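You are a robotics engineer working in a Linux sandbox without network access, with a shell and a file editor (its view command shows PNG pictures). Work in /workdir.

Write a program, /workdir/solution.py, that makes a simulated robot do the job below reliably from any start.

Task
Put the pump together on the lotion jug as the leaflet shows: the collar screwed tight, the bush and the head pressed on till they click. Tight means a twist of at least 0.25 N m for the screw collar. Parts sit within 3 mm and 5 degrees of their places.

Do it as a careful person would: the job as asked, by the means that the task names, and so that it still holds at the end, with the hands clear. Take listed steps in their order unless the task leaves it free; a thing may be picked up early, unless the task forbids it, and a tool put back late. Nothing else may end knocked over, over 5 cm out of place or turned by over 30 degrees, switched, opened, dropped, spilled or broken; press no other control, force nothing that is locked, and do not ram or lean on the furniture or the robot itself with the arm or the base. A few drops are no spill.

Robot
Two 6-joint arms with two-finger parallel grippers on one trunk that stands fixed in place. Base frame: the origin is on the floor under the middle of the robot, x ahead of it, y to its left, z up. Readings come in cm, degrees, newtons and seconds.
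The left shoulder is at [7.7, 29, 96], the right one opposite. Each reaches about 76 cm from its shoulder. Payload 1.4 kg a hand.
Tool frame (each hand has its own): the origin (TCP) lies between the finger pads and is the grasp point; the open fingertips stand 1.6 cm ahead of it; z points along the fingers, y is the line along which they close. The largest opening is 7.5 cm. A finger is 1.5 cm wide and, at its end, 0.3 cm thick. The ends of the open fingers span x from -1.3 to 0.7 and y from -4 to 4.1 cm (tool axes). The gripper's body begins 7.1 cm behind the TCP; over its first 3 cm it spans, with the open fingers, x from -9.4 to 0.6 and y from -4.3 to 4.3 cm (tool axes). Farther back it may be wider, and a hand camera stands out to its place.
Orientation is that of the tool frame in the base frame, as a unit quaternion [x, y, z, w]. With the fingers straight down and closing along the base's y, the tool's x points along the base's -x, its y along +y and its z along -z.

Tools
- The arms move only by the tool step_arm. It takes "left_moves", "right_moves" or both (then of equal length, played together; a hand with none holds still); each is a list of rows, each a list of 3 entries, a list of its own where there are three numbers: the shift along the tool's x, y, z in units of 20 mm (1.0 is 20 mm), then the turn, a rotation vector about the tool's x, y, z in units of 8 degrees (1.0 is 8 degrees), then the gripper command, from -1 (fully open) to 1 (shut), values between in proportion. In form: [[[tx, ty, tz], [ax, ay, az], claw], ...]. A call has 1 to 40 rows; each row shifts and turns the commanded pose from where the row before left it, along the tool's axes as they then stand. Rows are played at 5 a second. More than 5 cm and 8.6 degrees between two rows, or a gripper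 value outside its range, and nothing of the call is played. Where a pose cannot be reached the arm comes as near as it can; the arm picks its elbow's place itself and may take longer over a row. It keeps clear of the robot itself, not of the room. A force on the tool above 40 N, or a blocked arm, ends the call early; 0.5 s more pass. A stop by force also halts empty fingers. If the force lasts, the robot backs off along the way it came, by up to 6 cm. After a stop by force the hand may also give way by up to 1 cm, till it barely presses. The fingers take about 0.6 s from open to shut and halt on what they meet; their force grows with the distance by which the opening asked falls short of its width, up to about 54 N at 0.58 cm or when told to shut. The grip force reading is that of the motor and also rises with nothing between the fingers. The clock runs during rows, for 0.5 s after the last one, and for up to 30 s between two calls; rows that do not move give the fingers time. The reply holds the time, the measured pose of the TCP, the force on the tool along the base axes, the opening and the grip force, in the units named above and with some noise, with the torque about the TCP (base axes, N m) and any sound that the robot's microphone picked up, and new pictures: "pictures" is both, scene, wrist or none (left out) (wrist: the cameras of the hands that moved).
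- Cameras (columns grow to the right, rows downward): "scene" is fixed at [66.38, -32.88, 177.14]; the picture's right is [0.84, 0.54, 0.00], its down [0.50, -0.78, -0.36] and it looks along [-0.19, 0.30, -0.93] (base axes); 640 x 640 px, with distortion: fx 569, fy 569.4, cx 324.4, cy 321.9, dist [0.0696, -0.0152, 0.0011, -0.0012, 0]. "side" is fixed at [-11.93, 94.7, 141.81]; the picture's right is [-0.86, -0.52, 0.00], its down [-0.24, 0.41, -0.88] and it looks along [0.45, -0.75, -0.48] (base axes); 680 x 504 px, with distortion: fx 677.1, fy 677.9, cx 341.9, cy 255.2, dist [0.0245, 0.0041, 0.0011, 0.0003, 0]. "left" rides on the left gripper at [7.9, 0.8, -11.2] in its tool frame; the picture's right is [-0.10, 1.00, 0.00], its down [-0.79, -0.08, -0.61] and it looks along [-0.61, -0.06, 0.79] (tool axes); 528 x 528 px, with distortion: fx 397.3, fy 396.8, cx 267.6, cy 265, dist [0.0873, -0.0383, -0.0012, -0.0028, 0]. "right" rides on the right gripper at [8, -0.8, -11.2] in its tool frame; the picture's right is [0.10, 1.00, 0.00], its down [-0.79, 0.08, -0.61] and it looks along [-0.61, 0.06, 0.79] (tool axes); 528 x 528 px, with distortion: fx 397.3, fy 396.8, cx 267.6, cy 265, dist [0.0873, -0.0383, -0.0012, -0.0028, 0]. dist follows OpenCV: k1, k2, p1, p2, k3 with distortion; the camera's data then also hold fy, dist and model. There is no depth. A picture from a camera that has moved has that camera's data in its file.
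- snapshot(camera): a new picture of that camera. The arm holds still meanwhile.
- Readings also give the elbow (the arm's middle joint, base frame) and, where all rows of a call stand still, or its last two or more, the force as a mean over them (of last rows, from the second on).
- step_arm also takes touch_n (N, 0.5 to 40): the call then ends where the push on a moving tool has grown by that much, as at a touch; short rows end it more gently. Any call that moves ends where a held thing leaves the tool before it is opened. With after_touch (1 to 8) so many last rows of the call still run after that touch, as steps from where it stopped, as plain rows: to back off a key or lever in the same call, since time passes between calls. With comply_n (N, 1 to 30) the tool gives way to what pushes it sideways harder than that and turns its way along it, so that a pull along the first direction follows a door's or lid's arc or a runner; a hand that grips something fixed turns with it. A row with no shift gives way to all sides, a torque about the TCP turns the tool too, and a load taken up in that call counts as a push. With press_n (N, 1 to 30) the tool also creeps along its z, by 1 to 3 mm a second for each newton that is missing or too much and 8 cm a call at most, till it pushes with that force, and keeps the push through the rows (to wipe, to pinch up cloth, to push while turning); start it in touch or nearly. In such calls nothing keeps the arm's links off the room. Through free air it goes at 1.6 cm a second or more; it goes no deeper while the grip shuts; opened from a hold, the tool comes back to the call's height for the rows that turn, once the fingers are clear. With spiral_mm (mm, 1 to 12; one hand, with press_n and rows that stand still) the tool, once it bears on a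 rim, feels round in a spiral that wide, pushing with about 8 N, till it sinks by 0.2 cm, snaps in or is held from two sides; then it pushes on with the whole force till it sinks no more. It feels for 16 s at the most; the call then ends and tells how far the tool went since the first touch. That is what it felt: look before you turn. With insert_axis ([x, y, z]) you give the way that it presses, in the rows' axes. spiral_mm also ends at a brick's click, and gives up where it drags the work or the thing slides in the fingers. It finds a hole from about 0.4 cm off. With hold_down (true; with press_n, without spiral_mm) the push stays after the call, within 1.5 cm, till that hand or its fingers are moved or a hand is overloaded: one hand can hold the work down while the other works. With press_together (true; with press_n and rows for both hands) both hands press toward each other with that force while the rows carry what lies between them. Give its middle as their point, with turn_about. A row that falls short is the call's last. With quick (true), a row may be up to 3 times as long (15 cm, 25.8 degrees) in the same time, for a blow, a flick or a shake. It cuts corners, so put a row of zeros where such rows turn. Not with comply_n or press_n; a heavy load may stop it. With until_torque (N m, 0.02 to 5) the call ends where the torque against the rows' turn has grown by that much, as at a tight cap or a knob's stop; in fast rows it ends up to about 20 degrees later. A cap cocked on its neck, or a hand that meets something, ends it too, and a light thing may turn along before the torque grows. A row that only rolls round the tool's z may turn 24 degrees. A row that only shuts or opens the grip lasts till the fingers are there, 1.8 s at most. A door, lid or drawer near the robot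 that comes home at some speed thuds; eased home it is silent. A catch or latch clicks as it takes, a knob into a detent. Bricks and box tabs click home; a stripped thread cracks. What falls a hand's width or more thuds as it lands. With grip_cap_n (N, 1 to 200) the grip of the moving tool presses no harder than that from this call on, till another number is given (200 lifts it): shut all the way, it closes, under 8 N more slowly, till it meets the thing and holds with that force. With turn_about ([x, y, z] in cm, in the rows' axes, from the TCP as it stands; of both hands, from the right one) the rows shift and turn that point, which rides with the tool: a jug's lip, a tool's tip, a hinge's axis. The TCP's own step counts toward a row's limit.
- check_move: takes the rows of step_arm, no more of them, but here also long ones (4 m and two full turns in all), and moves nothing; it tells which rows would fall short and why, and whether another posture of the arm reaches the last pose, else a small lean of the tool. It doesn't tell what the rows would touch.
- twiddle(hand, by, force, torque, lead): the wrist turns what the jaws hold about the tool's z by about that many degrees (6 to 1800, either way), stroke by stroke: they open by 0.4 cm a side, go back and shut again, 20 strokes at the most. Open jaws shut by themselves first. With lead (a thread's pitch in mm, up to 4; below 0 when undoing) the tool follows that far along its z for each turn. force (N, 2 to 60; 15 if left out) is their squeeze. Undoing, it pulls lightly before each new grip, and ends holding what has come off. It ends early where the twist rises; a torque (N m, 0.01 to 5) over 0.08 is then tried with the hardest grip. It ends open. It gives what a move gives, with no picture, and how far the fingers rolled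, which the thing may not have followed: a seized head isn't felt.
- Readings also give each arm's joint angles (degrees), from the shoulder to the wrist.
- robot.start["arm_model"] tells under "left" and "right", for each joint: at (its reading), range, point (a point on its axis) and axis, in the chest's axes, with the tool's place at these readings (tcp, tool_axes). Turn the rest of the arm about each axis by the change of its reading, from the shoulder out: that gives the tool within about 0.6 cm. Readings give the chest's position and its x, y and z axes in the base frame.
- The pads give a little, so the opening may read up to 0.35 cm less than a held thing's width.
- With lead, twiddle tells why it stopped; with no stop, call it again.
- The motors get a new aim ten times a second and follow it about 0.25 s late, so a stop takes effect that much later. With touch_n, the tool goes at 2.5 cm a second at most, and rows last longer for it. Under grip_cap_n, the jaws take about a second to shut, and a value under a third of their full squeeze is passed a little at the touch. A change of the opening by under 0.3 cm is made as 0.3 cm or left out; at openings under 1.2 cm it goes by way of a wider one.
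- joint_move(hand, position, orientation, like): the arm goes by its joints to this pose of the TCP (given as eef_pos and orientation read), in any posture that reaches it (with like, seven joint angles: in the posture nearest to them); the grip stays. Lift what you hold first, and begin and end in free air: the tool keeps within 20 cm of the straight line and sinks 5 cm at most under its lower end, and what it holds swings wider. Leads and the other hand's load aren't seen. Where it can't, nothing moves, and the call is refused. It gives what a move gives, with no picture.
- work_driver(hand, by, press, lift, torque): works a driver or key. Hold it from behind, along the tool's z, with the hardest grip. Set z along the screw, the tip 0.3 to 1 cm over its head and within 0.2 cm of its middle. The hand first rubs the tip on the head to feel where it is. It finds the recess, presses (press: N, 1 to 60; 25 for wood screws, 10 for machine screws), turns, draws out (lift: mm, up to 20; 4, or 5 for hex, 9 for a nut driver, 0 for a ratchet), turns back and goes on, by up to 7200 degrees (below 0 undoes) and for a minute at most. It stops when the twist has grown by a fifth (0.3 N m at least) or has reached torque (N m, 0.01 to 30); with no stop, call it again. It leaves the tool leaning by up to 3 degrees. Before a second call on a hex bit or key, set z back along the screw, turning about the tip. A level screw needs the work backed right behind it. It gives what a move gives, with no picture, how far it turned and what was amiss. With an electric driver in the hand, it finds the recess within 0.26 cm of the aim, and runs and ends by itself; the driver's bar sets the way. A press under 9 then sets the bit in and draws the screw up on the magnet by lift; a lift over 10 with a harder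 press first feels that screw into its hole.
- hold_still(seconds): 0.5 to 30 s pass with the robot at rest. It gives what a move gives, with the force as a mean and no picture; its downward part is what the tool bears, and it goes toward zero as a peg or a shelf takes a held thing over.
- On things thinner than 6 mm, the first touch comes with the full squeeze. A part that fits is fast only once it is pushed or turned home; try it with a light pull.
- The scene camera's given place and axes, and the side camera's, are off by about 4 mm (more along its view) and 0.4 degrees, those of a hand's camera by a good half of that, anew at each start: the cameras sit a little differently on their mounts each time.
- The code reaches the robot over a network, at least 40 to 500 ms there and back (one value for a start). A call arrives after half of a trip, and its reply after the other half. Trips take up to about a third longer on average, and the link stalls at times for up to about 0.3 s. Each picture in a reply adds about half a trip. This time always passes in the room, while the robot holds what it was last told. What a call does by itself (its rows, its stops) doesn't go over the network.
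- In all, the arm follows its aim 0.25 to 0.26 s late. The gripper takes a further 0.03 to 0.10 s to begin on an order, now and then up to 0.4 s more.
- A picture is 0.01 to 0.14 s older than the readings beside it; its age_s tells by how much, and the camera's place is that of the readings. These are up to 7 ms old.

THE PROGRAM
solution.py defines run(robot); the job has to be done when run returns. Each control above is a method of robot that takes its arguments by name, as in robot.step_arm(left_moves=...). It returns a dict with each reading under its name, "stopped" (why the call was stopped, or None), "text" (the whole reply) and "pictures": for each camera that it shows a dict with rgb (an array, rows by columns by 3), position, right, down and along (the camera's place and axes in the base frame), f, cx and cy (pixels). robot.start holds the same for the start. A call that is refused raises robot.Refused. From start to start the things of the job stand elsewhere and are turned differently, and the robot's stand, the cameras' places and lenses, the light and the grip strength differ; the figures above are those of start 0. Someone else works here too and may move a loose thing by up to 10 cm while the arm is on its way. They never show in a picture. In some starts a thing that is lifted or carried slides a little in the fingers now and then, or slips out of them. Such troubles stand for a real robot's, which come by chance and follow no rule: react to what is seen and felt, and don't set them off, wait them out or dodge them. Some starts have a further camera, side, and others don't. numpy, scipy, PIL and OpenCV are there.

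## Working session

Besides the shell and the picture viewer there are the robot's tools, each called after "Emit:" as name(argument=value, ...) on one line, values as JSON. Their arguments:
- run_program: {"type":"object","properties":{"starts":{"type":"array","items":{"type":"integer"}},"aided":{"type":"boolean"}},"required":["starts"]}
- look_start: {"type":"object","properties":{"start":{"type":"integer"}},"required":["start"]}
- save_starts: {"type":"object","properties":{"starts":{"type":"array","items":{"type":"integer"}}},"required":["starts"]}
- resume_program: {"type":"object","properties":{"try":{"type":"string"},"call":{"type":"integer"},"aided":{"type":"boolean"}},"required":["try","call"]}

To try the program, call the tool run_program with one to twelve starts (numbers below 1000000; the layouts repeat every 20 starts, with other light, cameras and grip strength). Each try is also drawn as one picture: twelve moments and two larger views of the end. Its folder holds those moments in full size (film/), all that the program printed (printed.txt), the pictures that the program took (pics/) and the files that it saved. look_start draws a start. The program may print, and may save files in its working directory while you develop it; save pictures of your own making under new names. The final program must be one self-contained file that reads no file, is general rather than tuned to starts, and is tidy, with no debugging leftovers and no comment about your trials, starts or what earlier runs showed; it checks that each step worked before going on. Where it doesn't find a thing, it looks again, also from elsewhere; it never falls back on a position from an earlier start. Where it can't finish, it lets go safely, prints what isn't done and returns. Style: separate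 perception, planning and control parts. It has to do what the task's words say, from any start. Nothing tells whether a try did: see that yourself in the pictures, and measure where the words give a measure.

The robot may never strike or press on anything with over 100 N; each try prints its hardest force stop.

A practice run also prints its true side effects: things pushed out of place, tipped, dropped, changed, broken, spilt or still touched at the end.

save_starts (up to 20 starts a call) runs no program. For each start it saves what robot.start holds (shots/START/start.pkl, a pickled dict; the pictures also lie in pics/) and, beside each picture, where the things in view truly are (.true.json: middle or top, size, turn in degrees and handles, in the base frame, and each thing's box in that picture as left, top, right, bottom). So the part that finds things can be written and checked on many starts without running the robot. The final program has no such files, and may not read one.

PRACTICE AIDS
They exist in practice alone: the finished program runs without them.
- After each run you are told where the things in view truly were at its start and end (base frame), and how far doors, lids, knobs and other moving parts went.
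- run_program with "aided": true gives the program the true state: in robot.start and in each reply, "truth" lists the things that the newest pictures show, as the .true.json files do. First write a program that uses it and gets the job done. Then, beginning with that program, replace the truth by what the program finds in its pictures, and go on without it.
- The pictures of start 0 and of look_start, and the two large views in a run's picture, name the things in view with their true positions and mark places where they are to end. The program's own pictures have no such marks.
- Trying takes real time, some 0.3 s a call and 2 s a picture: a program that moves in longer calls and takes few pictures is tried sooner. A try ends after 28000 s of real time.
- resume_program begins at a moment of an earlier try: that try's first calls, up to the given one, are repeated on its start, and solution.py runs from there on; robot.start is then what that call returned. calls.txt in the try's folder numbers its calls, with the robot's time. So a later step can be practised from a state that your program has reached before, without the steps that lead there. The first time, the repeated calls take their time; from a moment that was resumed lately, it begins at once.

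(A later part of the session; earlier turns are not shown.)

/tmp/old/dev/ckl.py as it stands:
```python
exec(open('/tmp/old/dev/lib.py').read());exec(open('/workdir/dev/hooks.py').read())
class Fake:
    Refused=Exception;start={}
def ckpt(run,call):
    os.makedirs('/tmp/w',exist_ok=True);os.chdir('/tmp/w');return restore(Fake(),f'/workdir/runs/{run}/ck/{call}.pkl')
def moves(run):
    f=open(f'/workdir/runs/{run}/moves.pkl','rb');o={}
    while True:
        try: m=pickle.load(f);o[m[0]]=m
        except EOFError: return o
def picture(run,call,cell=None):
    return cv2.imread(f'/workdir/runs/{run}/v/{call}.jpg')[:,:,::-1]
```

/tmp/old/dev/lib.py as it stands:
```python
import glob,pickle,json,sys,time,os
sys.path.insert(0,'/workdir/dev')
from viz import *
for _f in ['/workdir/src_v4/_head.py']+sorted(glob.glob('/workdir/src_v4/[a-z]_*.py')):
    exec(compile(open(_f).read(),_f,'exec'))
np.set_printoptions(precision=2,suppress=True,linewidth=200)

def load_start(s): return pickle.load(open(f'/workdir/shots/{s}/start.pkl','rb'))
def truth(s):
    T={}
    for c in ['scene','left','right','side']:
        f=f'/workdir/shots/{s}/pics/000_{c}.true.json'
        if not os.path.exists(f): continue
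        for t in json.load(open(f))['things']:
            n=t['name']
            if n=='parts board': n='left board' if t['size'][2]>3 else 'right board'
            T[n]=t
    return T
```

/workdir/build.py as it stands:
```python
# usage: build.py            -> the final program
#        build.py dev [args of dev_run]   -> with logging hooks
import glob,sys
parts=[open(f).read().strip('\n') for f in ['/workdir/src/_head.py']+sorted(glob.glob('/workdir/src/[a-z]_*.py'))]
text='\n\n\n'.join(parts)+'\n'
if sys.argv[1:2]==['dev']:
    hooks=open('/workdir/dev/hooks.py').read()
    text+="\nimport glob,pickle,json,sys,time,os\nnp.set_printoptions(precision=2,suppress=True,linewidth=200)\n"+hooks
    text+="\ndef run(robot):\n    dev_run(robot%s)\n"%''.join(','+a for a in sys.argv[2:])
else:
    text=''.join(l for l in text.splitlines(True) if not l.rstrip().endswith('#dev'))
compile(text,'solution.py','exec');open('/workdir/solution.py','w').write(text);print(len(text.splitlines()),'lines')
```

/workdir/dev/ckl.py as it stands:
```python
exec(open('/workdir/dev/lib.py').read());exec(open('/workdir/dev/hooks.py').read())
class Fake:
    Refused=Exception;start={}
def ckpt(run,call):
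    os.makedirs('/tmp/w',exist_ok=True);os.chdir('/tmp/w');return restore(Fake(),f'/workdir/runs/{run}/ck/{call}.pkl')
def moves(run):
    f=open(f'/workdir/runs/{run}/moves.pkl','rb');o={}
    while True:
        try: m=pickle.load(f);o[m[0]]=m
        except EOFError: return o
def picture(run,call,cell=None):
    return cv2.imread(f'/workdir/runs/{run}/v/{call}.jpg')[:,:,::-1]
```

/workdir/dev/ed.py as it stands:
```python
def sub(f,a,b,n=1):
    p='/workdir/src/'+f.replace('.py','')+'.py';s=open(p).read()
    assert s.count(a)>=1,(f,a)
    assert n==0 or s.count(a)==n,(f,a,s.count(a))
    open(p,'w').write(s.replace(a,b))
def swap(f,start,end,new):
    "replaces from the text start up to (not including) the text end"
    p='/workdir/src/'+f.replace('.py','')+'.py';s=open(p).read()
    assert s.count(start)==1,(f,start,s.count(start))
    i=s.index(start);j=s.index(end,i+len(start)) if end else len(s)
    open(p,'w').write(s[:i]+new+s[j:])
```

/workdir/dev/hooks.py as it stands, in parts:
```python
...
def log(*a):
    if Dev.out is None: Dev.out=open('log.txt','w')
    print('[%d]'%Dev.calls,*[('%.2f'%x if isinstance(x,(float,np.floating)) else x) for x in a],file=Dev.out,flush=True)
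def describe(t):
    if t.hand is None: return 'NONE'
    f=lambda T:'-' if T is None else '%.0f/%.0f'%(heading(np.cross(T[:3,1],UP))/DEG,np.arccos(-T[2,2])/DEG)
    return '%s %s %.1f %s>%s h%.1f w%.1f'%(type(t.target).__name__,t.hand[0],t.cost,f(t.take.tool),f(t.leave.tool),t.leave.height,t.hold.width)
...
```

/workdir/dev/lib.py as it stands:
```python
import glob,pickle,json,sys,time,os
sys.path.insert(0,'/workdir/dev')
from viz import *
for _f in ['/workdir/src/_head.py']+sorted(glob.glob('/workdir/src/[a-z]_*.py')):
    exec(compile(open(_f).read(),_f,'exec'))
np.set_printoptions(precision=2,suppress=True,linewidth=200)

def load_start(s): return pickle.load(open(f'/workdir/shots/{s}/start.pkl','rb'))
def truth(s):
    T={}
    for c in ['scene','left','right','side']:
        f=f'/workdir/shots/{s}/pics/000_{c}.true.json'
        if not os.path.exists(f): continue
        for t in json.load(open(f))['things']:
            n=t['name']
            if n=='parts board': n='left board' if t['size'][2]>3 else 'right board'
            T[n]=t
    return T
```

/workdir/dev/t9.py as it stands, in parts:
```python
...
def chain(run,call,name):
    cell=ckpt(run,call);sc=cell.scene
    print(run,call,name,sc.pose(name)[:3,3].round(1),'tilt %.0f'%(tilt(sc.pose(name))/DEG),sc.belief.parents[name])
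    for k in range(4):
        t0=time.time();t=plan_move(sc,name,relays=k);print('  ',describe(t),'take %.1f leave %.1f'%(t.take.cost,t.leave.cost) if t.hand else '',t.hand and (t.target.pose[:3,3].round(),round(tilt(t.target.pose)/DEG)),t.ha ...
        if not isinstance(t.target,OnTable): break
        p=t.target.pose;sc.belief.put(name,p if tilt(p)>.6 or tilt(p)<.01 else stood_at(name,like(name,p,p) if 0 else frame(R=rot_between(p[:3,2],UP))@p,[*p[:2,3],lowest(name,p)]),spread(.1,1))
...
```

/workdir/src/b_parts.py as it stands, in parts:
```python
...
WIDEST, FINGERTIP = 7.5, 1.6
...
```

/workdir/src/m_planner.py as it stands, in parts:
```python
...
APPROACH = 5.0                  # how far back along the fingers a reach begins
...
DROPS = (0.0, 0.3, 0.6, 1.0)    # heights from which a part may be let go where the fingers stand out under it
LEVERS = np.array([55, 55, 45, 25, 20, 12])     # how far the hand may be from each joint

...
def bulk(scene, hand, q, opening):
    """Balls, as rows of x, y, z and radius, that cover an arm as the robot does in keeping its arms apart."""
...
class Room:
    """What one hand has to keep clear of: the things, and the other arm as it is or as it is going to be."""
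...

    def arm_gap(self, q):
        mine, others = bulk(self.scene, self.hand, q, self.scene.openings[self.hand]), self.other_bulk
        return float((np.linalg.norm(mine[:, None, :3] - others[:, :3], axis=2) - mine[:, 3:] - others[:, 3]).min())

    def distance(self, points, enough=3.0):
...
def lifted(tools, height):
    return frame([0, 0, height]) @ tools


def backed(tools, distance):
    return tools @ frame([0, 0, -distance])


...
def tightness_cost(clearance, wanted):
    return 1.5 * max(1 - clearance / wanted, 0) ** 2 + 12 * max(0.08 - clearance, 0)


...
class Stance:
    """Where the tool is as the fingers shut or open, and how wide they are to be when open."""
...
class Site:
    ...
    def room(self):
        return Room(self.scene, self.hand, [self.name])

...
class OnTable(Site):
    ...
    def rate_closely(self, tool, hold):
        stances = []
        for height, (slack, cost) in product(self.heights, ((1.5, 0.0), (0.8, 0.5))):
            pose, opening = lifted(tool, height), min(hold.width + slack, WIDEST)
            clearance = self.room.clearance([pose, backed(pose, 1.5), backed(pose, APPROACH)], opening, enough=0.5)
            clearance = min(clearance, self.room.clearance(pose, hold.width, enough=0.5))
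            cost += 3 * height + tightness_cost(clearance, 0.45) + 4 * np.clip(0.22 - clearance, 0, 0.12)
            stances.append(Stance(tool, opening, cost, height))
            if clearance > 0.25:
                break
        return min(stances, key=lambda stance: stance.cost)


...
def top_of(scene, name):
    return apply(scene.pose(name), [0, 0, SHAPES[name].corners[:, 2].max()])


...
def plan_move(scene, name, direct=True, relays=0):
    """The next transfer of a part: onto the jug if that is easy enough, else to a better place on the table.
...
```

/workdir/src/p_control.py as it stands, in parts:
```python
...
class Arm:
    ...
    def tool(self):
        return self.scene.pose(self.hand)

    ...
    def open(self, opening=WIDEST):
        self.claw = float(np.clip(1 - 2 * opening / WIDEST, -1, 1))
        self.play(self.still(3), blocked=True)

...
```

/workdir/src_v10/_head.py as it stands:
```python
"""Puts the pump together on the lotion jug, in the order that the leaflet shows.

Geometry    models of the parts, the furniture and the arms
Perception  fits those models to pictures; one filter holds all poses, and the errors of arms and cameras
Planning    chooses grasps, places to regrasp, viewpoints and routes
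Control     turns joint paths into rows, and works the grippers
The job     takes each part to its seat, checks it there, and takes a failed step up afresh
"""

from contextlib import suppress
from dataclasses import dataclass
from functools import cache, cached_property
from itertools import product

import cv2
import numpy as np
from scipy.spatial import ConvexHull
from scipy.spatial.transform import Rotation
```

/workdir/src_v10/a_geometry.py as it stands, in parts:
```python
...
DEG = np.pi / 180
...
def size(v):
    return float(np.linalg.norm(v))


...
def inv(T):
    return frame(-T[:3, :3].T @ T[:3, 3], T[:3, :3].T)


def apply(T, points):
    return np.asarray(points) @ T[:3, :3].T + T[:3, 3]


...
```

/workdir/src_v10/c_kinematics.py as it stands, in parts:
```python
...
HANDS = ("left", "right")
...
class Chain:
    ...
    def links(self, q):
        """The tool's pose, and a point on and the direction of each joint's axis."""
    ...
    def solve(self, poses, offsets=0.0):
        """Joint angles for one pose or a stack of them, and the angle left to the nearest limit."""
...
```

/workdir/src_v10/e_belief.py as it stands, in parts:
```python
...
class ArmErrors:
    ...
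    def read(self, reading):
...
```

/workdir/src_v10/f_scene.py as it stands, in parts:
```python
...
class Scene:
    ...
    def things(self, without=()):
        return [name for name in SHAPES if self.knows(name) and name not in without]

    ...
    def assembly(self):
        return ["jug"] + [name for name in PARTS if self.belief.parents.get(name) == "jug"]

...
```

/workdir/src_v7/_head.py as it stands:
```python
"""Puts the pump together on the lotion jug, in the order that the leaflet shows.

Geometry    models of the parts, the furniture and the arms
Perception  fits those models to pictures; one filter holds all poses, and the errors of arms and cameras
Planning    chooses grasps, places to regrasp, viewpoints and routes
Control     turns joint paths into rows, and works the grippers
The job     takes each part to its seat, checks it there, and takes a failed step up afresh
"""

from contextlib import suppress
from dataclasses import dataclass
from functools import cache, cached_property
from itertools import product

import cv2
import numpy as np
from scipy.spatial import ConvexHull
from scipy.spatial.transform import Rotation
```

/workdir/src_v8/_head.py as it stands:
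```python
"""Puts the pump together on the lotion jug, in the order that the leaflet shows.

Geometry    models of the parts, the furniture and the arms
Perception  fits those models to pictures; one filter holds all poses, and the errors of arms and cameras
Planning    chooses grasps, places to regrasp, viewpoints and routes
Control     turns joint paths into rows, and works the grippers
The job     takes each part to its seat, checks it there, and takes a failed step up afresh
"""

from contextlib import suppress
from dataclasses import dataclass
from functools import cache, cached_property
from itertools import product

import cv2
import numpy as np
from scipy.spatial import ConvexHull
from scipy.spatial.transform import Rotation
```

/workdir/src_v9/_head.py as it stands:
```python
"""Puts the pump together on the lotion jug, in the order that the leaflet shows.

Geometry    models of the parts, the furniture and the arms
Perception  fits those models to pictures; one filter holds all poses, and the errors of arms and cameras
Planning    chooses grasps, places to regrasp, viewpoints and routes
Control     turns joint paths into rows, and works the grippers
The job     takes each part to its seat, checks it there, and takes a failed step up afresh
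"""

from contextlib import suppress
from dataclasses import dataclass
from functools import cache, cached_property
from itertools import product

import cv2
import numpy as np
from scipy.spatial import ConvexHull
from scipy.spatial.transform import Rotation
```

```bash
cd /workdir; cat > /tmp/arm.py <<'E'
exec(open('/workdir/dev/ckl.py').read())
import re,glob
np.set_printoptions(precision=1,suppress=True,linewidth=200)
def seg(p,a,b):
    t=np.clip((p-a)@(b-a)/((b-a)@(b-a)),0,1);return size(p-a-t*(b-a)),t
for run,ck,calls in (('052_start538',401,(403,404,407,430,434)),('045_start338',None,(457,459,460))):
    if ck is None: ck=max(int(os.path.basename(p)[:-4]) for p in glob.glob(f'/workdir/runs/{run}/ck/*') if int(os.path.basename(p)[:-4])<457)
    cell=ckpt(run,ck);sc=cell.scene;M=moves(run);top=top_of(sc,sc.assembly()[-1] if 'ball' not in sc.assembly()[-1] else 'piston');print(run,sc.assembly(),top)
    for c in calls:
        if c not in M: continue
        h,q=M[c][1],M[c][4];tool,J,A=sc.arms[h].chain.links(q)
        print(c,h,'q',q/DEG,'joints',J[2],J[3],J[4],J[5],'tcp',tool[:3,3])
        print('   fore %.1f t%.2f'%seg(top,J[2],J[3]),'wrist %.1f t%.2f'%seg(top,J[3],J[4]),'roll %.1f t%.2f'%seg(top,J[4],J[5]),'top in tool',apply(inv(tool),top),'J3,J4 in tool',apply(inv(tool),J[3]),apply(inv(tool),J[4]), 'axes',A[3]@tool[:3,:3],A[4]@tool[:3,:3])
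E
OMP_NUM_THREADS=1 python /tmp/arm.py; ls runs/052_start538/film
```

```text
052_start538 ['jug', 'gasket', 'barrel', 'steel ball', 'spring', 'piston', 'bush', 'collar', 'blue ball'] [ 52.9 -13.1  92.6]
404 right q [ 17.7  49.7  78.7  79.7 134.8 106.4] joints [ 27.1 -23.3 113.1] [ 48.9 -16.3 102.6] [ 48.9 -16.3  94.2] [ 45.2 -20.1  93.9] tcp [ 42.7 -27.4  82.5]
   fore 11.3 t1.00 wrist 5.4 t1.00 roll 5.4 t0.00 top in tool [ -1.2   8.3 -18.5] J3,J4 in tool [ -9.4   1.5 -21.9] [ -3.3   3.8 -16.6] axes [ 0.7 -0.2 -0.7] [-0.3 -1.   0. ]
430 right q [ 17.7  51.   79.9  76.7 135.  106.5] joints [ 27.4 -23.2 112.6] [ 48.8 -16.3 101.1] [ 48.9 -16.3  92.7] [ 45.2 -20.1  92.4] tcp [ 42.8 -27.5  80.9]
   fore 10.0 t1.00 wrist 5.2 t1.00 roll 5.2 t0.00 top in tool [ -2.2   8.  -19.4] J3,J4 in tool [ -9.4   1.5 -21.9] [ -3.3   3.8 -16.6] axes [ 0.7 -0.2 -0.7] [-0.3 -1.   0. ]
045_start338 ['jug', 'gasket', 'barrel', 'steel ball', 'spring', 'piston', 'bush', 'collar', 'blue ball'] [ 53.1 -12.7  92.6]
457 right q [ 18.9  50.3  80.2  69.8 137.1  89.5] joints [ 27.1 -22.8 112.9] [ 48.4 -15.5 101.5] [ 49.5 -15.1  93.2] [ 46.  -19.   92.3] tcp [ 44.2 -26.6  80.9]
   fore 10.5 t1.00 wrist 4.4 t1.00 roll 4.4 t0.00 top in tool [ -4.3   8.1 -18. ] J3,J4 in tool [ -9.8  -0.1 -21.7] [ -4.4   3.9 -16.6] axes [ 0.7  0.  -0.7] [ 0. -1. -0.]
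00_0s.png
01_46s.png
02_86s.png
03_129s.png
04_193s.png
05_259s.png
06_328s.png
07_459s.png
08_634s.png
09_784s.png
10_924s.png
11_1035s.png
```

```bash
cd /workdir; python - <<'E'
exec(open('/workdir/dev/ed.py').read())
sub('m_planner','''    def arm_gap(self, q):
        mine, others = bulk(self.scene, self.hand, q, self.scene.openings[self.hand]), self.other_bulk
        return float((np.linalg.norm(mine[:, None, :3] - others[:, :3], axis=2) - mine[:, 3:] - others[:, 3]).min())
''','''    def forearm_gap(self, q):
        """The least gap between the things and the forearm, with the motor that stands out at the wrist."""
        elbow, wrist, motor = self.scene.arms[self.hand].chain.links(q)[1][2:5]
        return self.distance(np.vstack([np.linspace(elbow, wrist, 6), motor]), 3.0 + FOREARM) - FOREARM

    def arm_gap(self, q):
        """The least gap between the arm and the other arm or the things."""
        mine, others = bulk(self.scene, self.hand, q, self.scene.openings[self.hand]), self.other_bulk
        gaps = np.linalg.norm(mine[:, None, :3] - others[:, :3], axis=2) - mine[:, 3:] - others[:, 3]
        return min(float(gaps.min()), self.forearm_gap(q))
''')
sub('m_planner','''LEVERS = np''','''FOREARM = 5.6                   # radius round the forearm's axis and the wrist's joints
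LEVERS = np''')
sub('m_planner','''        stances = []
        for height, (slack, cost) in product(self.heights, ((1.5, 0.0), (0.8, 0.5))):
            pose, opening = lifted(tool, height), min(hold.width + slack, WIDEST)
''','''        stances, postures = [], self.scene.arms[self.hand].solve(np.array([tool, backed(tool, APPROACH)]))[0]
        cramped = tightness_cost(min(map(self.room.forearm_gap, postures)), 1.0)
        for height, (slack, cost) in product(self.heights, ((1.5, 0.0), (0.8, 0.5))):
            pose, opening = lifted(tool, height), min(hold.width + slack, WIDEST)
''')
sub('m_planner','''            stances.append(Stance(tool, opening, cost, height))
            if clearance > 0.25:''','''            stances.append(Stance(tool, opening, cost + cramped, height))
            if clearance > 0.25:''')
E
cat dev/lib.py | head -20; cat > /tmp/fg.py <<'E'
exec(open('/workdir/dev/ckl.py').read())
import re,glob
np.set_printoptions(precision=1,suppress=True,linewidth=200)
out=[]
for d in sorted(glob.glob('/workdir/runs/0[45]*')):
    run=os.path.basename(d)
    if int(run[:3])<44 or not os.path.exists(d+'/moves.pkl') or not glob.glob(d+'/ck/*'): continue
    M=moves(run);cks=sorted(int(os.path.basename(p)[:-4]) for p in glob.glob(d+'/ck/*.pkl'))
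    for a,b in zip(cks,cks[1:]+[10**6]):
        cell=ckpt(run,a);rooms={h:Room(cell.scene,h) for h in HANDS};worst=(9,)
        for c in M:
            if a<c<=b:
                h=M[c][1];g=rooms[h].forearm_gap(M[c][4])
                if g<worst[0]: worst=(round(g,1),run,c,h,pickle.load(open(f'{d}/ck/{a}.pkl','rb'))['tag'] if g<2 else '')
        out.append(worst)
out.sort();print(len(out),np.histogram([o[0] for o in out],[-9,0,1,2,2.9,99])[0])
for o in out[:22]: print(o)
E
OMP_NUM_THREADS=1 python /tmp/fg.py
```

```text
import glob,pickle,json,sys,time,os
sys.path.insert(0,'/workdir/dev')
from viz import *
for _f in ['/workdir/src/_head.py']+sorted(glob.glob('/workdir/src/[a-z]_*.py')):
    exec(compile(open(_f).read(),_f,'exec'))
np.set_printoptions(precision=2,suppress=True,linewidth=200)

def load_start(s): return pickle.load(open(f'/workdir/shots/{s}/start.pkl','rb'))
def truth(s):
    T={}
    for c in ['scene','left','right','side']:
        f=f'/workdir/shots/{s}/pics/000_{c}.true.json'
        if not os.path.exists(f): continue
        for t in json.load(open(f))['things']:
            n=t['name']
            if n=='parts board': n='left board' if t['size'][2]>3 else 'right board'
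            T[n]=t
    return T
2027 [   5    1    1    4 2016]
(-1.9, '045_start338', 457, 'right', 'before take clip')
(-1.3, '052_start538', 430, 'right', 'before take clip')
(-1.1, '052_start538', 404, 'right', 'before take clip')
(-0.9, '050_start424', 199, 'right', 'before set_down bush')
(-0.2, '047_start372', 159, 'right', 'before set_down spring')
(0.2, '047_start356', 174, 'left', 'before take piston')
(1.3, '047_start372', 161, 'right', 'before take spring')
(2.4, '049_start436', 165, 'left', '')
(2.7, '044_start331', 197, 'right', '')
(2.7, '050_start491', 185, 'right', '')
(2.8, '047_start391', 200, 'right', '')
(3.0, '044_start323', 23, 'left', '')
(3.0, '044_start323', 33, 'left', '')
(3.0, '044_start323', 49, 'right', '')
(3.0, '044_start323', 61, 'left', '')
(3.0, '044_start323', 70, 'left', '')
(3.0, '044_start323', 80, 'left', '')
(3.0, '044_start323', 107, 'right', '')
(3.0, '044_start323', 119, 'left', '')
(3.0, '044_start323', 131, 'right', '')
(3.0, '044_start323', 142, 'left', '')
(3.0, '044_start323', 164, 'right', '')
```

```bash
cd /workdir; cat > /tmp/pl.py <<'E'
exec(open('/workdir/dev/ckl.py').read())
import re,glob
for run,call,name in (('052_start538',380,'clip'),('052_start538',393,'clip'),('052_start538',401,'clip'),('045_start338',456,'clip'),('050_start424',198,'bush'),('047_start372',158,'spring'),('047_start372',160,'spring'),('047_start356',173,'piston')):
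    ck=max(int(os.path.basename(p)[:-4]) for p in glob.glob(f'/workdir/runs/{run}/ck/*') if int(os.path.basename(p)[:-4])<=call)
    old=re.findall(r'\[%d\] %s (On.*)'%(ck,name),open(f'/workdir/runs/{run}/log.txt',errors='replace').read())
    cell=ckpt(run,ck);sc=cell.scene;t0=time.time();t=plan_move(sc,name)
    g=[Room(sc,t.hand,[name]).forearm_gap(sc.arms[t.hand].solve(s.tool)[0]) for s in (t.take,t.leave) if s.tool is not None]
    print(run,ck,'old',old,'new',describe(t),np.array(g),'%.1fs'%(time.time()-t0))
E
OMP_NUM_THREADS=1 python /tmp/pl.py; head -30 dev/gaps.py
```

```text
052_start538 380 old ['OnTable r 4.7 -8/40>51/40 h0.0 w2.6'] new OnTable r 4.7 -8/40>51/40 h0.0 w2.6 [3. 3.] 4.3s
052_start538 393 old ['OnTable r 3.4 ->51/38 h0.0 w2.6'] new OnTable r 3.4 ->51/38 h0.0 w2.6 [3.] 1.2s
052_start538 401 old ['OnJug r 2.7 -87/51>12/30 h0.1 w2.6'] new OnJug r 3.2 -87/41>12/20 h0.1 w2.6 [3. 3.] 0.1s
045_start338 455 old ['OnJug r 3.4 -73/51>28/30 h0.1 w2.6'] new OnTable r 3.4 -102/9>-2/9 h0.0 w2.6 [3. 3.] 3.7s
050_start424 193 old ['OnTable r 3.6 ->85/33 h0.0 w3.2'] new OnTable r 3.7 ->106/33 h0.0 w3.2 [1.72] 1.1s
047_start372 152 old ['OnTable r 2.6 ->90/37 h0.0 w2.5'] new OnTable r 2.7 ->100/37 h0.0 w2.5 [1.12] 0.7s
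047_start372 160 old ['OnJug r 0.7 49/15>31/20 h4.8 w2.5'] new OnJug r 0.7 49/15>31/20 h4.8 w2.5 [3. 3.] 0.2s
047_start356 170 old ['OnJug l 2.0 -94/34>-41/60 h0.2 w1.8'] new OnJug l 2.1 -94/34>-41/60 h0.2 w1.8 [0.67 3.  ] 0.2s
# planner coverage: parts in random resting poses at random places; prints the cases without a plan
exec(open('/workdir/dev/ckl.py').read())
import re
names=[n.replace('_',' ') for n in sys.argv[3:]] or list(PARTS);rng=np.random.default_rng(int(sys.argv[1]));N=int(sys.argv[2])
runs=sorted(os.path.basename(p) for p in glob.glob('/workdir/runs/03[49]_*') if 'END DONE' in open(p+'/log.txt').read())
for name in names:
    out=[]
    for i in range(N):
        run=runs[rng.integers(len(runs))];prev=(['survey']+list(PARTS))[list(PARTS).index(name)]
        ck=int(re.findall(r'CHECKPOINT %s (\d+)'%prev,open(f'/workdir/runs/{run}/log.txt').read())[0])
        s=ckpt(run,ck).scene;s.mishaps.clear();home=s.pose(name);rests=list(resting_poses(name))
        if name!='gasket' and rng.random()<.5: rests=[spin(rng.uniform(0,6.3))@r for r in rests if angle_between(r[2,:3],home[2,:3])<.5] or rests
        for _ in range(200):
            a=rng.uniform(0,2*np.pi);spot=home[:3,3]+rng.uniform(4,10)*np.array([np.cos(a),np.sin(a),0]);spot[2]=s.support(spot)
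            pose=frame(spot)@spin(rng.uniform(0,6.3))@rests[rng.integers(len(rests))]
            if s.lies_level(name,pose) and spot[0]>s.front_edge()+4: break
        s.belief.put(name,pose,doubts(name,.1,1));t0=time.time();t=plan_move(s,name)
        line='%s %s at %s down %s jug %s: %s%s take %.1f %.0fs'%(name,run,pose[:2,3].round(),-pose[2,:3].round(1),s.pose('jug')[:2,3].round(),describe(t),' MAKESHIFT' if t.hand and t.hold.makeshift else '',t.take.cost if t.hand else 0,time.time()-t0)
        out.append(t.cost)
        if t.cost>(16 if name=='gasket' else 11) or t.hold.makeshift: print(line,flush=True)
    print(name,'costs',np.sort(out).round(1),flush=True)
```

```bash
cd /workdir; grep -h "sighted" runs/052*/log.txt | awk '{d=$6-$7; if (d<-0.12) print}' | head -20; grep -h "grasp error" runs/052*/log.txt | python -c "
import sys,re,numpy as np
E=np.array([[float(x) for x in re.findall(r'-?\d+\.\d*',l.split('error')[1])][:3] for l in sys.stdin]);n=np.linalg.norm(E,axis=1);print(len(n),np.percentile(n,[50,90,95,99,100]))"; grep -h "grasp error" runs/0{47,49,50}*/log.txt | python -c "
import sys,re,numpy as np
E=np.array([[float(x) for x in re.findall(r'-?\d+\.\d*',l.split('error')[1])][:3] for l in sys.stdin]);n=np.linalg.norm(E,axis=1);print(len(n),np.percentile(n,[50,90,95,99,100]))"; grep -h "^\[.*opening.* 1.[24]0$" runs/052*/log.txt | awk '{print $3,$4}' | sort | uniq -c | tr '\n' ';'
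```

```text
[169]   sighted 5.55 69.02 leeway -4.79 0.30
[203]   sighted 0.44 20.90 leeway -2.08 0.30
141 [0.1356466  0.21656408 0.26776856 0.47804966 0.52440442]
418 [0.13360376 0.2819396  0.32253335 0.51288853 0.65329932]
      1 1.05 1.20;      4 1.06 1.20;      2 1.08 1.20;      4 1.09 1.20;      1 1.10 1.20;      5 1.29 1.40;      5 1.30 1.40;      2 1.31 1.40;
```

```bash
cd /workdir; python build.py dev
```

```text
3049 lines
```

Emit:
run_program(starts=[558,578,524,552,536,539,520,521,525,527,528,530])

```text
start 558: the program ran to its end; ended at 994 s after 477 calls; force stops 0; side effects: none; picture: runs/053_start558/film.png
truly, at the start (base frame, cm): neck gasket middle [45.4, 5.2, 75.7], turned -93.0 degrees; pump barrel middle [50.9, 29.3, 75.8], turned -53.0 degrees; steel ball middle [62.4, 20.6, 75.5], turned 137.0 degrees; pump spring middle [54.1, 12.7, 77.0], turned 165.0 degrees; pump piston middle [42.4, 19.1, 78.3], turned -91.0 degrees; blue ball middle [52.1, -39.2, 75.4], turned -5.0 degrees; lock clip middle [64.4, -49.0, 75.6], turned 111.0 degrees; guide bush middle [41.9, -31.3, 75.7], turned 89.0 degrees; screw collar middle [49.6, -30.8, 75.9], turned 12.0 degrees; pump head middle [46.6, -42.3, 76.2], turned 153.0 degrees; parts board middle [50.3, -40.8, 75.0], turned -85.0 degrees
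truly, at the end (base frame, cm): neck gasket middle [52.6, -13.0, 86.7], turned -162.0 degrees; pump barrel middle [52.6, -13.0, 82.1], turned 156.0 degrees; steel ball middle [52.6, -13.0, 81.2], turned 94.0 degrees; pump spring middle [52.6, -13.1, 83.4], turned 144.0 degrees; pump piston middle [52.6, -13.0, 89.1], turned -127.0 degrees; blue ball middle [52.6, -13.0, 91.8], turned 40.0 degrees; lock clip middle [53.4, -13.0, 90.2], turned -93.0 degrees; guide bush middle [52.6, -13.0, 88.3], turned 117.0 degrees; screw collar middle [52.5, -13.0, 86.3], turned -158.0 degrees; pump head middle [50.7, -12.9, 92.6], turned -92.0 degrees; parts board middle [50.3, -40.8, 75.0], turned -85.0 degrees
clip: the clip does not lie as it seemed to

start 578: the program ran to its end; ended at 1243 s after 503 calls; force stops 0; side effects: none; picture: runs/053_start578/film.png
truly, at the start (base frame, cm): neck gasket middle [45.4, 5.2, 75.7], turned -93.0 degrees; pump barrel middle [50.9, 29.3, 75.8], turned -53.0 degrees; steel ball middle [62.4, 20.6, 75.5], turned 137.0 degrees; pump spring middle [54.1, 12.7, 77.0], turned 165.0 degrees; pump piston middle [42.4, 19.1, 78.3], turned -91.0 degrees; blue ball middle [52.1, -39.2, 75.4], turned -5.0 degrees; lock clip middle [64.4, -49.0, 75.6], turned 111.0 degrees; guide bush middle [41.9, -31.3, 75.7], turned 89.0 degrees; screw collar middle [49.6, -30.8, 75.9], turned 12.0 degrees; pump head middle [46.6, -42.3, 76.2], turned 153.0 degrees; parts board middle [50.3, -40.8, 75.0], turned -85.0 degrees
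truly, at the end (base frame, cm): neck gasket middle [52.5, -13.0, 86.7], turned -160.0 degrees; pump barrel middle [52.5, -13.0, 82.1], turned 156.0 degrees; steel ball middle [52.5, -13.0, 81.2], turned 100.0 degrees; pump spring middle [52.5, -12.9, 83.4], turned 137.0 degrees; pump piston middle [52.5, -13.0, 89.1], turned -124.0 degrees; blue ball middle [52.6, -13.0, 91.8], turned 22.0 degrees; lock clip middle [53.3, -13.0, 90.2], turned -94.0 degrees; guide bush middle [52.5, -13.0, 88.3], turned 117.0 degrees; screw collar middle [52.5, -13.0, 86.3], turned -160.0 degrees; pump head middle [50.7, -12.9, 92.6], turned -92.0 degrees; parts board middle [50.3, -40.8, 75.0], turned -85.0 degrees
clip: the clip does not lie as it seemed to

start 524: the program ran to its end; ended at 1048 s after 475 calls; force stops 0; side effects: none; picture: runs/053_start524/film.png
truly, at the start (base frame, cm): neck gasket middle [39.4, 22.2, 75.7], turned -101.0 degrees; pump barrel middle [60.7, 30.1, 76.4], turned -57.0 degrees; steel ball middle [34.6, 25.7, 75.5], turned 74.0 degrees; pump spring middle [40.6, 27.6, 77.0], turned -95.0 degrees; pump piston middle [46.0, 25.6, 78.3], turned 149.0 degrees; blue ball middle [39.8, -36.9, 75.4], turned -20.0 degrees; lock clip middle [48.3, -31.1, 75.8], turned -72.0 degrees; guide bush middle [54.6, -18.5, 75.7], turned 126.0 degrees; screw collar middle [61.5, -17.9, 75.6], turned 179.0 degrees; pump head middle [58.1, -34.6, 76.2], turned 42.0 degrees; lotion jug middle [47.5, 2.0, 80.9], turned -90.0 degrees; parts board middle [47.5, 27.8, 76.1], turned -101.0 degrees; jug holder middle [47.5, 2.0, 75.5], turned -90.0 degrees; parts board middle [48.7, -31.1, 75.0], turned -87.0 degrees
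truly, at the end (base frame, cm): neck gasket middle [47.5, 2.1, 86.7], turned -28.0 degrees; pump barrel middle [47.5, 2.0, 82.1], turned -29.0 degrees; steel ball middle [47.5, 2.0, 81.2], turned 56.0 degrees; pump spring middle [47.5, 2.1, 83.4], turned -123.0 degrees; pump piston middle [47.5, 2.1, 89.1], turned 123.0 degrees; blue ball middle [47.6, 2.1, 91.8], turned 21.0 degrees; lock clip middle [48.3, 2.0, 90.2], turned -95.0 degrees; guide bush middle [47.5, 2.0, 88.3], turned 151.0 degrees; screw collar middle [47.5, 2.0, 86.3], turned -4.0 degrees; pump head middle [45.7, 2.2, 92.6], turned -92.0 degrees; parts board middle [48.7, -31.1, 75.0], turned -87.0 degrees; parts board middle [47.5, 27.8, 76.1], turned -100.0 degrees

start 552: the program ran to its end; ended at 1240 s after 529 calls; force stops 0; side effects: none; picture: runs/053_start552/film.png
truly, at the start (base frame, cm): neck gasket middle [41.2, 11.5, 75.7], turned -96.0 degrees; pump barrel middle [48.2, 20.6, 76.5], turned 64.0 degrees; steel ball middle [50.0, 14.4, 75.5], turned -95.0 degrees; pump spring middle [62.6, 2.4, 75.2], turned -108.0 degrees; pump piston middle [61.4, 28.0, 78.3], turned 124.0 degrees; blue ball middle [35.8, -43.7, 75.4], turned -63.0 degrees; lock clip middle [52.1, -33.4, 75.8], turned 80.0 degrees; guide bush middle [36.0, -26.5, 75.7], turned -35.0 degrees; screw collar middle [47.6, -24.6, 75.9], turned -170.0 degrees; pump head middle [45.3, -42.2, 76.2], turned 156.0 degrees; lotion jug middle [47.5, -8.0, 80.9], turned -90.0 degrees; jug holder middle [47.5, -8.0, 75.5], turned -90.0 degrees; parts board middle [45.8, -36.5, 75.0], turned -93.0 degrees; parts board middle [48.9, 17.8, 76.1], turned -96.0 degrees
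truly, at the end (base frame, cm): neck gasket middle [47.5, -7.9, 86.7], turned -161.0 degrees; pump barrel middle [47.5, -7.9, 82.1], turned -22.0 degrees; steel ball middle [47.5, -7.9, 81.2], turned -50.0 degrees; pump spring middle [47.5, -7.8, 83.4], turned -6.0 degrees; pump piston middle [47.5, -7.9, 89.1], turned 86.0 degrees; blue ball middle [47.5, -7.8, 91.8], turned -3.0 degrees; lock clip middle [48.3, -8.0, 90.2], turned -95.0 degrees; guide bush middle [47.5, -7.9, 88.3], turned -6.0 degrees; screw collar middle [47.5, -8.0, 86.3], turned 20.0 degrees; pump head middle [45.7, -7.8, 92.6], turned -93.0 degrees; parts board middle [45.8, -36.5, 75.0], turned -93.0 degrees; parts board middle [48.9, 17.8, 76.1], turned -96.0 degrees
spring: the spring cannot be made out
spring: the spring cannot be made out
spring: the spring cannot be made out
spring: the spring does not lie as it seemed to
bush: the bush does not lie as it seemed to
head: the head does not lie as it seemed to

start 536: the program ran to its end; ended at 1237 s after 513 calls; force stops 0; side effects: none; picture: runs/053_start536/film.png
truly, at the start (base frame, cm): neck gasket middle [35.3, 17.3, 75.7], turned -94.0 degrees; pump barrel middle [53.9, 15.9, 76.4], turned 122.0 degrees; steel ball middle [48.4, 33.9, 75.5], turned 108.0 degrees; pump spring middle [35.8, 31.6, 77.0], turned -80.0 degrees; pump piston middle [61.3, 34.0, 75.1], turned 85.0 degrees; blue ball middle [32.4, -38.4, 75.4], turned -112.0 degrees; lock clip middle [35.9, -27.5, 75.8], turned -15.0 degrees; guide bush middle [45.2, -20.7, 75.7], turned 122.0 degrees; screw collar middle [29.4, -31.3, 75.9], turned -173.0 degrees; pump head middle [58.3, -33.7, 75.4], turned -177.0 degrees; lotion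 jug middle [42.5, -3.0, 80.9], turned -90.0 degrees; jug holder middle [42.5, -3.0, 75.5], turned -90.0 degrees; parts board middle [42.5, -32.0, 75.0], turned -90.0 degrees; parts board middle [42.8, 23.8, 76.1], turned -94.0 degrees
truly, at the end (base frame, cm): neck gasket middle [42.5, -3.0, 86.7], turned -39.0 degrees; pump barrel middle [42.5, -3.1, 82.1], turned 86.0 degrees; steel ball middle [42.5, -3.1, 81.2], turned -136.0 degrees; pump spring middle [42.6, -3.1, 83.4], turned -134.0 degrees; pump piston middle [42.6, -3.1, 89.1], turned 105.0 degrees; blue ball middle [42.5, -3.1, 91.8], turned -63.0 degrees; lock clip middle [43.3, -3.1, 90.2], turned -94.0 degrees; guide bush middle [42.5, -3.1, 88.3], turned 147.0 degrees; screw collar middle [42.5, -3.0, 86.3], turned -87.0 degrees; pump head middle [40.7, -2.9, 92.6], turned -94.0 degrees; parts board middle [42.5, -32.0, 75.0], turned -90.0 degrees; parts board middle [42.8, 23.8, 76.1], turned -94.0 degrees
collar: the collar does not lie as it seemed to

start 539: the program ran to its end; ended at 1134 s after 473 calls; force stops 0; side effects: none; picture: runs/053_start539/film.png
truly, at the start (base frame, cm): neck gasket middle [44.4, 7.6, 75.7], turned -99.0 degrees; pump barrel middle [60.7, 5.0, 76.5], turned -43.0 degrees; steel ball middle [65.7, 24.8, 74.7], turned 11.0 degrees; pump spring middle [49.3, 12.7, 77.0], turned -65.0 degrees; pump piston middle [44.3, 19.8, 78.3], turned 106.0 degrees; blue ball middle [41.7, -49.2, 75.4], turned 26.0 degrees; lock clip middle [49.3, -46.1, 75.8], turned -100.0 degrees; guide bush middle [63.5, -28.7, 75.7], turned -14.0 degrees; screw collar middle [45.7, -31.4, 75.9], turned 84.0 degrees; pump head middle [60.1, -50.7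, 76.2], turned -127.0 degrees; lotion jug middle [52.5, -13.0, 80.9], turned -90.0 degrees; jug holder middle [52.5, -13.0, 75.5], turned -90.0 degrees; parts board middle [51.8, -41.0, 75.0], turned -89.0 degrees
truly, at the end (base frame, cm): neck gasket middle [52.4, -13.0, 86.7], turned -164.0 degrees; pump barrel middle [52.5, -13.0, 82.1], turned -20.0 degrees; pump spring middle [52.6, -13.0, 83.4], turned -96.0 degrees; pump piston middle [52.5, -13.0, 89.1], turned 60.0 degrees; blue ball middle [52.5, -13.0, 91.8], turned 106.0 degrees; lock clip middle [53.3, -13.0, 90.2], turned -93.0 degrees; guide bush middle [52.5, -13.0, 88.3], turned 3.0 degrees; screw collar middle [52.5, -13.0, 86.3], turned -86.0 degrees; pump head middle [50.7, -12.9, 92.6], turned -94.0 degrees; parts board middle [51.8, -41.0, 75.0], turned -89.0 degrees

start 520: the program ran to its end; ended at 1288 s after 532 calls; force stops 0; side effects: none; picture: runs/053_start520/film.png
truly, at the start (base frame, cm): neck gasket middle [40.5, 14.1, 75.7], turned -87.0 degrees; pump barrel middle [53.3, 12.4, 76.5], turned 94.0 degrees; steel ball middle [49.6, 34.1, 75.5], turned -85.0 degrees; pump spring middle [34.6, 32.7, 77.0], turned -92.0 degrees; pump piston middle [44.9, 29.1, 78.3], turned 63.0 degrees; blue ball middle [36.7, -37.3, 75.4], turned -35.0 degrees; lock clip middle [62.8, -36.5, 75.0], turned 19.0 degrees; guide bush middle [47.0, -24.0, 75.7], turned 98.0 degrees; screw collar middle [53.6, -18.5, 75.9], turned 55.0 degrees; pump head middle [43.3, -40.0, 76.2], turned -123.0 degrees; parts board middle [45.4, -29.6, 75.0], turned -83.0 degrees; parts board middle [47.0, 21.5, 76.1], turned -87.0 degrees
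truly, at the end (base frame, cm): neck gasket middle [47.5, -2.9, 86.7], turned -49.0 degrees; pump barrel middle [47.6, -2.9, 82.1], turned 35.0 degrees; steel ball middle [47.6, -2.9, 81.2], turned -148.0 degrees; pump spring middle [47.6, -2.9, 83.4], turned 155.0 degrees; pump piston middle [47.6, -2.9, 89.1], turned 17.0 degrees; blue ball middle [47.6, -2.9, 91.8], turned 17.0 degrees; lock clip middle [48.3, -2.9, 90.2], turned -92.0 degrees; guide bush middle [47.6, -2.9, 88.3], turned 113.0 degrees; screw collar middle [47.5, -3.0, 86.3], turned -114.0 degrees; pump head middle [45.8, -2.8, 92.6], turned -93.0 degrees; parts board middle [45.4, -29.6, 75.0], turned -83.0 degrees; parts board middle [47.0, 21.5, 76.1], turned -87.0 degrees
barrel: the barrel met something on its way down

start 521: the program ran to its end; ended at 1163 s after 527 calls; force stops 0; side effects: none; picture: runs/053_start521/film.png
truly, at the start (base frame, cm): neck gasket middle [45.5, 12.4, 75.7], turned -81.0 degrees; pump barrel middle [38.0, 27.2, 76.5], turned 72.0 degrees; steel ball middle [51.3, 31.7, 75.5], turned -58.0 degrees; pump spring middle [58.5, 29.9, 77.0], turned 47.0 degrees; pump piston middle [51.4, 8.1, 78.3], turned 15.0 degrees; blue ball middle [56.3, -46.8, 75.4], turned -99.0 degrees; lock clip middle [55.4, -37.9, 75.8], turned 166.0 degrees; guide bush middle [56.7, -30.4, 75.7], turned 63.0 degrees; screw collar middle [62.0, -24.9, 75.8], turned -103.0 degrees; pump head middle [45.5, -39.9, 76.2], turned 84.0 degrees; parts board middle [57.1, -37.4, 75.0], turned -104.0 degrees; parts board middle [51.3, 20.4, 76.1], turned -81.0 degrees
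truly, at the end (base frame, cm): neck gasket middle [52.6, -7.9, 86.7], turned -27.0 degrees; pump barrel middle [52.5, -8.0, 82.1], turned 16.0 degrees; steel ball middle [52.5, -8.0, 81.2], turned -55.0 degrees; pump spring middle [52.6, -7.9, 83.4], turned -1.0 degrees; pump piston middle [52.6, -7.9, 89.1], turned 0.0 degrees; blue ball middle [52.5, -7.9, 91.8], turned -55.0 degrees; lock clip middle [53.3, -8.0, 90.2], turned -91.0 degrees; guide bush middle [52.5, -8.0, 88.3], turned 88.0 degrees; screw collar middle [52.5, -8.0, 86.3], turned 55.0 degrees; pump head middle [50.7, -7.9, 92.6], turned -92.0 degrees; parts board middle [57.1, -37.4, 75.0], turned -104.0 degrees; parts board middle [51.3, 20.4, 76.1], turned -81.0 degrees
barrel: the barrel met something on its way down

start 525: the program ran to its end; ended at 1224 s after 551 calls; force stops 0; side effects: none; picture: runs/053_start525/film.png
truly, at the start (base frame, cm): neck gasket middle [34.0, 29.8, 75.7], turned -96.0 degrees; pump barrel middle [57.2, 43.8, 75.8], turned 76.0 degrees; steel ball middle [37.2, 40.6, 75.5], turned 71.0 degrees; pump spring middle [50.5, 19.8, 75.2], turned 173.0 degrees; pump piston middle [39.6, 33.7, 78.3], turned -108.0 degrees; blue ball middle [37.9, -17.3, 75.4], turned -177.0 degrees; lock clip middle [45.3, -21.7, 75.8], turned 95.0 degrees; guide bush middle [28.6, -20.5, 75.5], turned 81.0 degrees; screw collar middle [55.5, -34.3, 75.7], turned 176.0 degrees; pump head middle [55.5, -22.6, 75.4], turned -87.0 degrees; lotion jug middle [42.5, 7.0, 80.9], turned -90.0 degrees; jug holder middle [42.5, 7.0, 75.5], turned -90.0 degrees; parts board middle [43.0, -22.2, 75.0], turned -92.0 degrees; parts board middle [41.7, 36.1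, 76.1], turned -96.0 degrees
truly, at the end (base frame, cm): neck gasket middle [42.5, 7.1, 86.7], turned 131.0 degrees; pump barrel middle [42.5, 7.0, 82.1], turned -7.0 degrees; steel ball middle [42.5, 7.0, 81.2], turned 22.0 degrees; pump spring middle [42.5, 7.0, 83.4], turned -74.0 degrees; pump piston middle [42.6, 7.1, 89.1], turned -146.0 degrees; blue ball middle [42.6, 7.1, 91.8], turned -103.0 degrees; lock clip middle [43.3, 7.0, 90.2], turned -94.0 degrees; guide bush middle [42.5, 7.0, 88.3], turned -16.0 degrees; screw collar middle [42.5, 7.0, 86.3], turned 55.0 degrees; pump head middle [40.7, 7.1, 92.6], turned -93.0 degrees; parts board middle [41.7, 36.1, 76.1], turned -96.0 degrees; parts board middle [43.0, -22.2, 75.0], turned -92.0 degrees
spring: the spring met something on its way down
spring: a pose is out of reach

start 527: the program ran to its end; ended at 1629 s after 721 calls; force stops 0; side effects: none; picture: runs/053_start527/film.png
truly, at the start (base frame, cm): neck gasket middle [38.1, 21.9, 75.7], turned -94.0 degrees; pump barrel middle [57.8, 16.9, 76.4], turned -80.0 degrees; steel ball middle [42.3, 18.5, 75.5], turned 163.0 degrees; pump spring middle [54.3, 25.8, 77.0], turned -1.0 degrees; pump piston middle [41.1, 34.5, 78.3], turned 139.0 degrees; blue ball middle [58.4, -30.0, 74.6], turned -58.0 degrees; lock clip middle [33.7, -40.1, 75.8], turned -40.0 degrees; guide bush middle [37.2, -19.7, 75.7], turned -23.0 degrees; screw collar middle [46.7, -18.4, 75.8], turned 28.0 degrees; pump head middle [53.9, -40.7, 76.2], turned -171.0 degrees; lotion jug middle [42.5, -3.0, 80.9], turned -90.0 degrees; jug holder middle [42.5, -3.0, 75.5], turned -90.0 degrees; parts board middle [42.5, -32.0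, 75.0], turned -90.0 degrees; parts board middle [45.5, 28.4, 76.1], turned -94.0 degrees
truly, at the end (base frame, cm): neck gasket middle [42.5, -2.9, 86.7], turned -26.0 degrees; pump barrel middle [42.5, -2.9, 82.1], turned -27.0 degrees; steel ball middle [42.5, -2.9, 81.2], turned 136.0 degrees; pump spring middle [42.4, -3.0, 83.4], turned -45.0 degrees; pump piston middle [42.5, -3.0, 89.1], turned 85.0 degrees; lock clip middle [43.2, -3.0, 90.2], turned -94.0 degrees; guide bush middle [42.5, -2.9, 88.3], turned -19.0 degrees; screw collar middle [42.5, -3.0, 86.3], turned 158.0 degrees; pump head middle [40.6, -2.9, 92.6], turned -93.0 degrees; parts board middle [42.5, -32.0, 75.0], turned -90.0 degrees; parts board middle [45.6, 28.4, 76.1], turned -94.0 degrees
barrel: stopped in row 5 (left hand): the held thing left the tool; the commanded pose is now the measured one
barrel: the barrel is not where it was
barrel: the fingers did not shut on the barrel
barrel: the fingers did not shut on the barrel
blue ball: the fingers have not come round the blue ball
clip: the clip does not lie as it seemed to
head: stopped in row 16 (right hand): the held thing left the tool; the commanded pose is now the measured one
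head: the fingers did not shut on the head
head: the head does not lie as it seemed to
head: stopped in row 6 (right hand): the held thing left the tool; the commanded pose is now the measured one

start 528: the program ran to its end; ended at 1204 s after 557 calls; force stops 0; side effects: none; picture: runs/053_start528/film.png
truly, at the start (base frame, cm): neck gasket middle [44.9, 20.8, 75.7], turned -86.0 degrees; pump barrel middle [76.9, 30.4, 75.7], turned 159.0 degrees; steel ball middle [62.5, 22.9, 75.5], turned -8.0 degrees; pump spring middle [49.6, 28.0, 77.0], turned -166.0 degrees; pump piston middle [40.5, 35.2, 78.3], turned 40.0 degrees; blue ball middle [41.4, -39.3, 75.4], turned -84.0 degrees; lock clip middle [50.3, -30.3, 75.8], turned -150.0 degrees; guide bush middle [40.0, -34.5, 75.7], turned -76.0 degrees; screw collar middle [40.6, -26.2, 75.8], turned -41.0 degrees; pump head middle [68.5, -35.4, 75.3], turned 114.0 degrees; parts board middle [52.2, -35.6, 75.0], turned -104.0 degrees; parts board middle [51.4, 28.2, 76.1], turned -86.0 degrees
truly, at the end (base frame, cm): neck gasket middle [52.5, -3.0, 86.7], turned -29.0 degrees; pump barrel middle [52.5, -3.0, 82.1], turned 84.0 degrees; pump spring middle [52.5, -3.0, 83.4], turned 151.0 degrees; pump piston middle [52.5, -3.0, 89.1], turned 36.0 degrees; blue ball middle [52.5, -3.0, 91.8], turned -39.0 degrees; lock clip middle [53.2, -3.0, 90.2], turned -92.0 degrees; guide bush middle [52.5, -3.0, 88.3], turned -73.0 degrees; screw collar middle [52.5, -3.0, 86.3], turned -165.0 degrees; pump head middle [50.7, -2.9, 92.6], turned -92.0 degrees; parts board middle [52.2, -35.6, 75.0], turned -104.0 degrees; parts board middle [51.4, 28.2, 76.1], turned -86.0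 degrees
barrel: the fingers have not come round the barrel

start 530: the program ran to its end; ended at 1071 s after 477 calls; force stops 0; side effects: none; picture: runs/053_start530/film.png
truly, at the start (base frame, cm): neck gasket middle [29.5, 18.5, 75.7], turned -100.0 degrees; pump barrel middle [47.0, 18.6, 76.4], turned 60.0 degrees; steel ball middle [40.5, 24.5, 75.5], turned 129.0 degrees; pump spring middle [43.6, 32.9, 77.0], turned 96.0 degrees; pump piston middle [44.6, 10.3, 78.3], turned 119.0 degrees; blue ball middle [34.5, -34.5, 75.4], turned 44.0 degrees; lock clip middle [34.1, -40.5, 75.8], turned -152.0 degrees; guide bush middle [27.1, -30.8, 75.7], turned -11.0 degrees; screw collar middle [30.8, -48.9, 75.9], turned 134.0 degrees; pump head middle [51.0, -42.9, 76.2], turned 136.0 degrees; lotion jug middle [37.5, -8.0, 80.9], turned -90.0 degrees; jug holder middle [37.5, -8.0, 75.5], turned -90.0 degrees; parts board middle [37.6, 24.2, 76.1], turned -100.0 degrees; parts board middle [38.2, -36.9, 75.0], turned -86.0 degrees
truly, at the end (base frame, cm): neck gasket middle [37.5, -8.0, 86.7], turned -49.0 degrees; pump barrel middle [37.5, -8.0, 82.1], turned -28.0 degrees; steel ball middle [37.5, -8.0, 81.2], turned 88.0 degrees; pump spring middle [37.4, -8.0, 83.4], turned -12.0 degrees; pump piston middle [37.5, -7.9, 89.1], turned 82.0 degrees; blue ball middle [37.5, -7.9, 91.8], turned 85.0 degrees; lock clip middle [38.2, -8.0, 90.2], turned -92.0 degrees; guide bush middle [37.5, -8.0, 88.3], turned -15.0 degrees; screw collar middle [37.5, -8.0, 86.3], turned 25.0 degrees; pump head middle [35.6, -7.8, 92.6], turned -93.0 degrees; parts board middle [38.2, -36.9, 75.0], turned -86.0 degrees; parts board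 middle [39.2, 25.6, 76.1], turned -96.0 degrees; lotion jug middle [37.5, -8.0, 80.9], turned -93.0 degrees
steel ball: the steel ball does not lie as it seemed to
spring: the spring does not lie as it seemed to
piston: the piston does not lie as it seemed to
```

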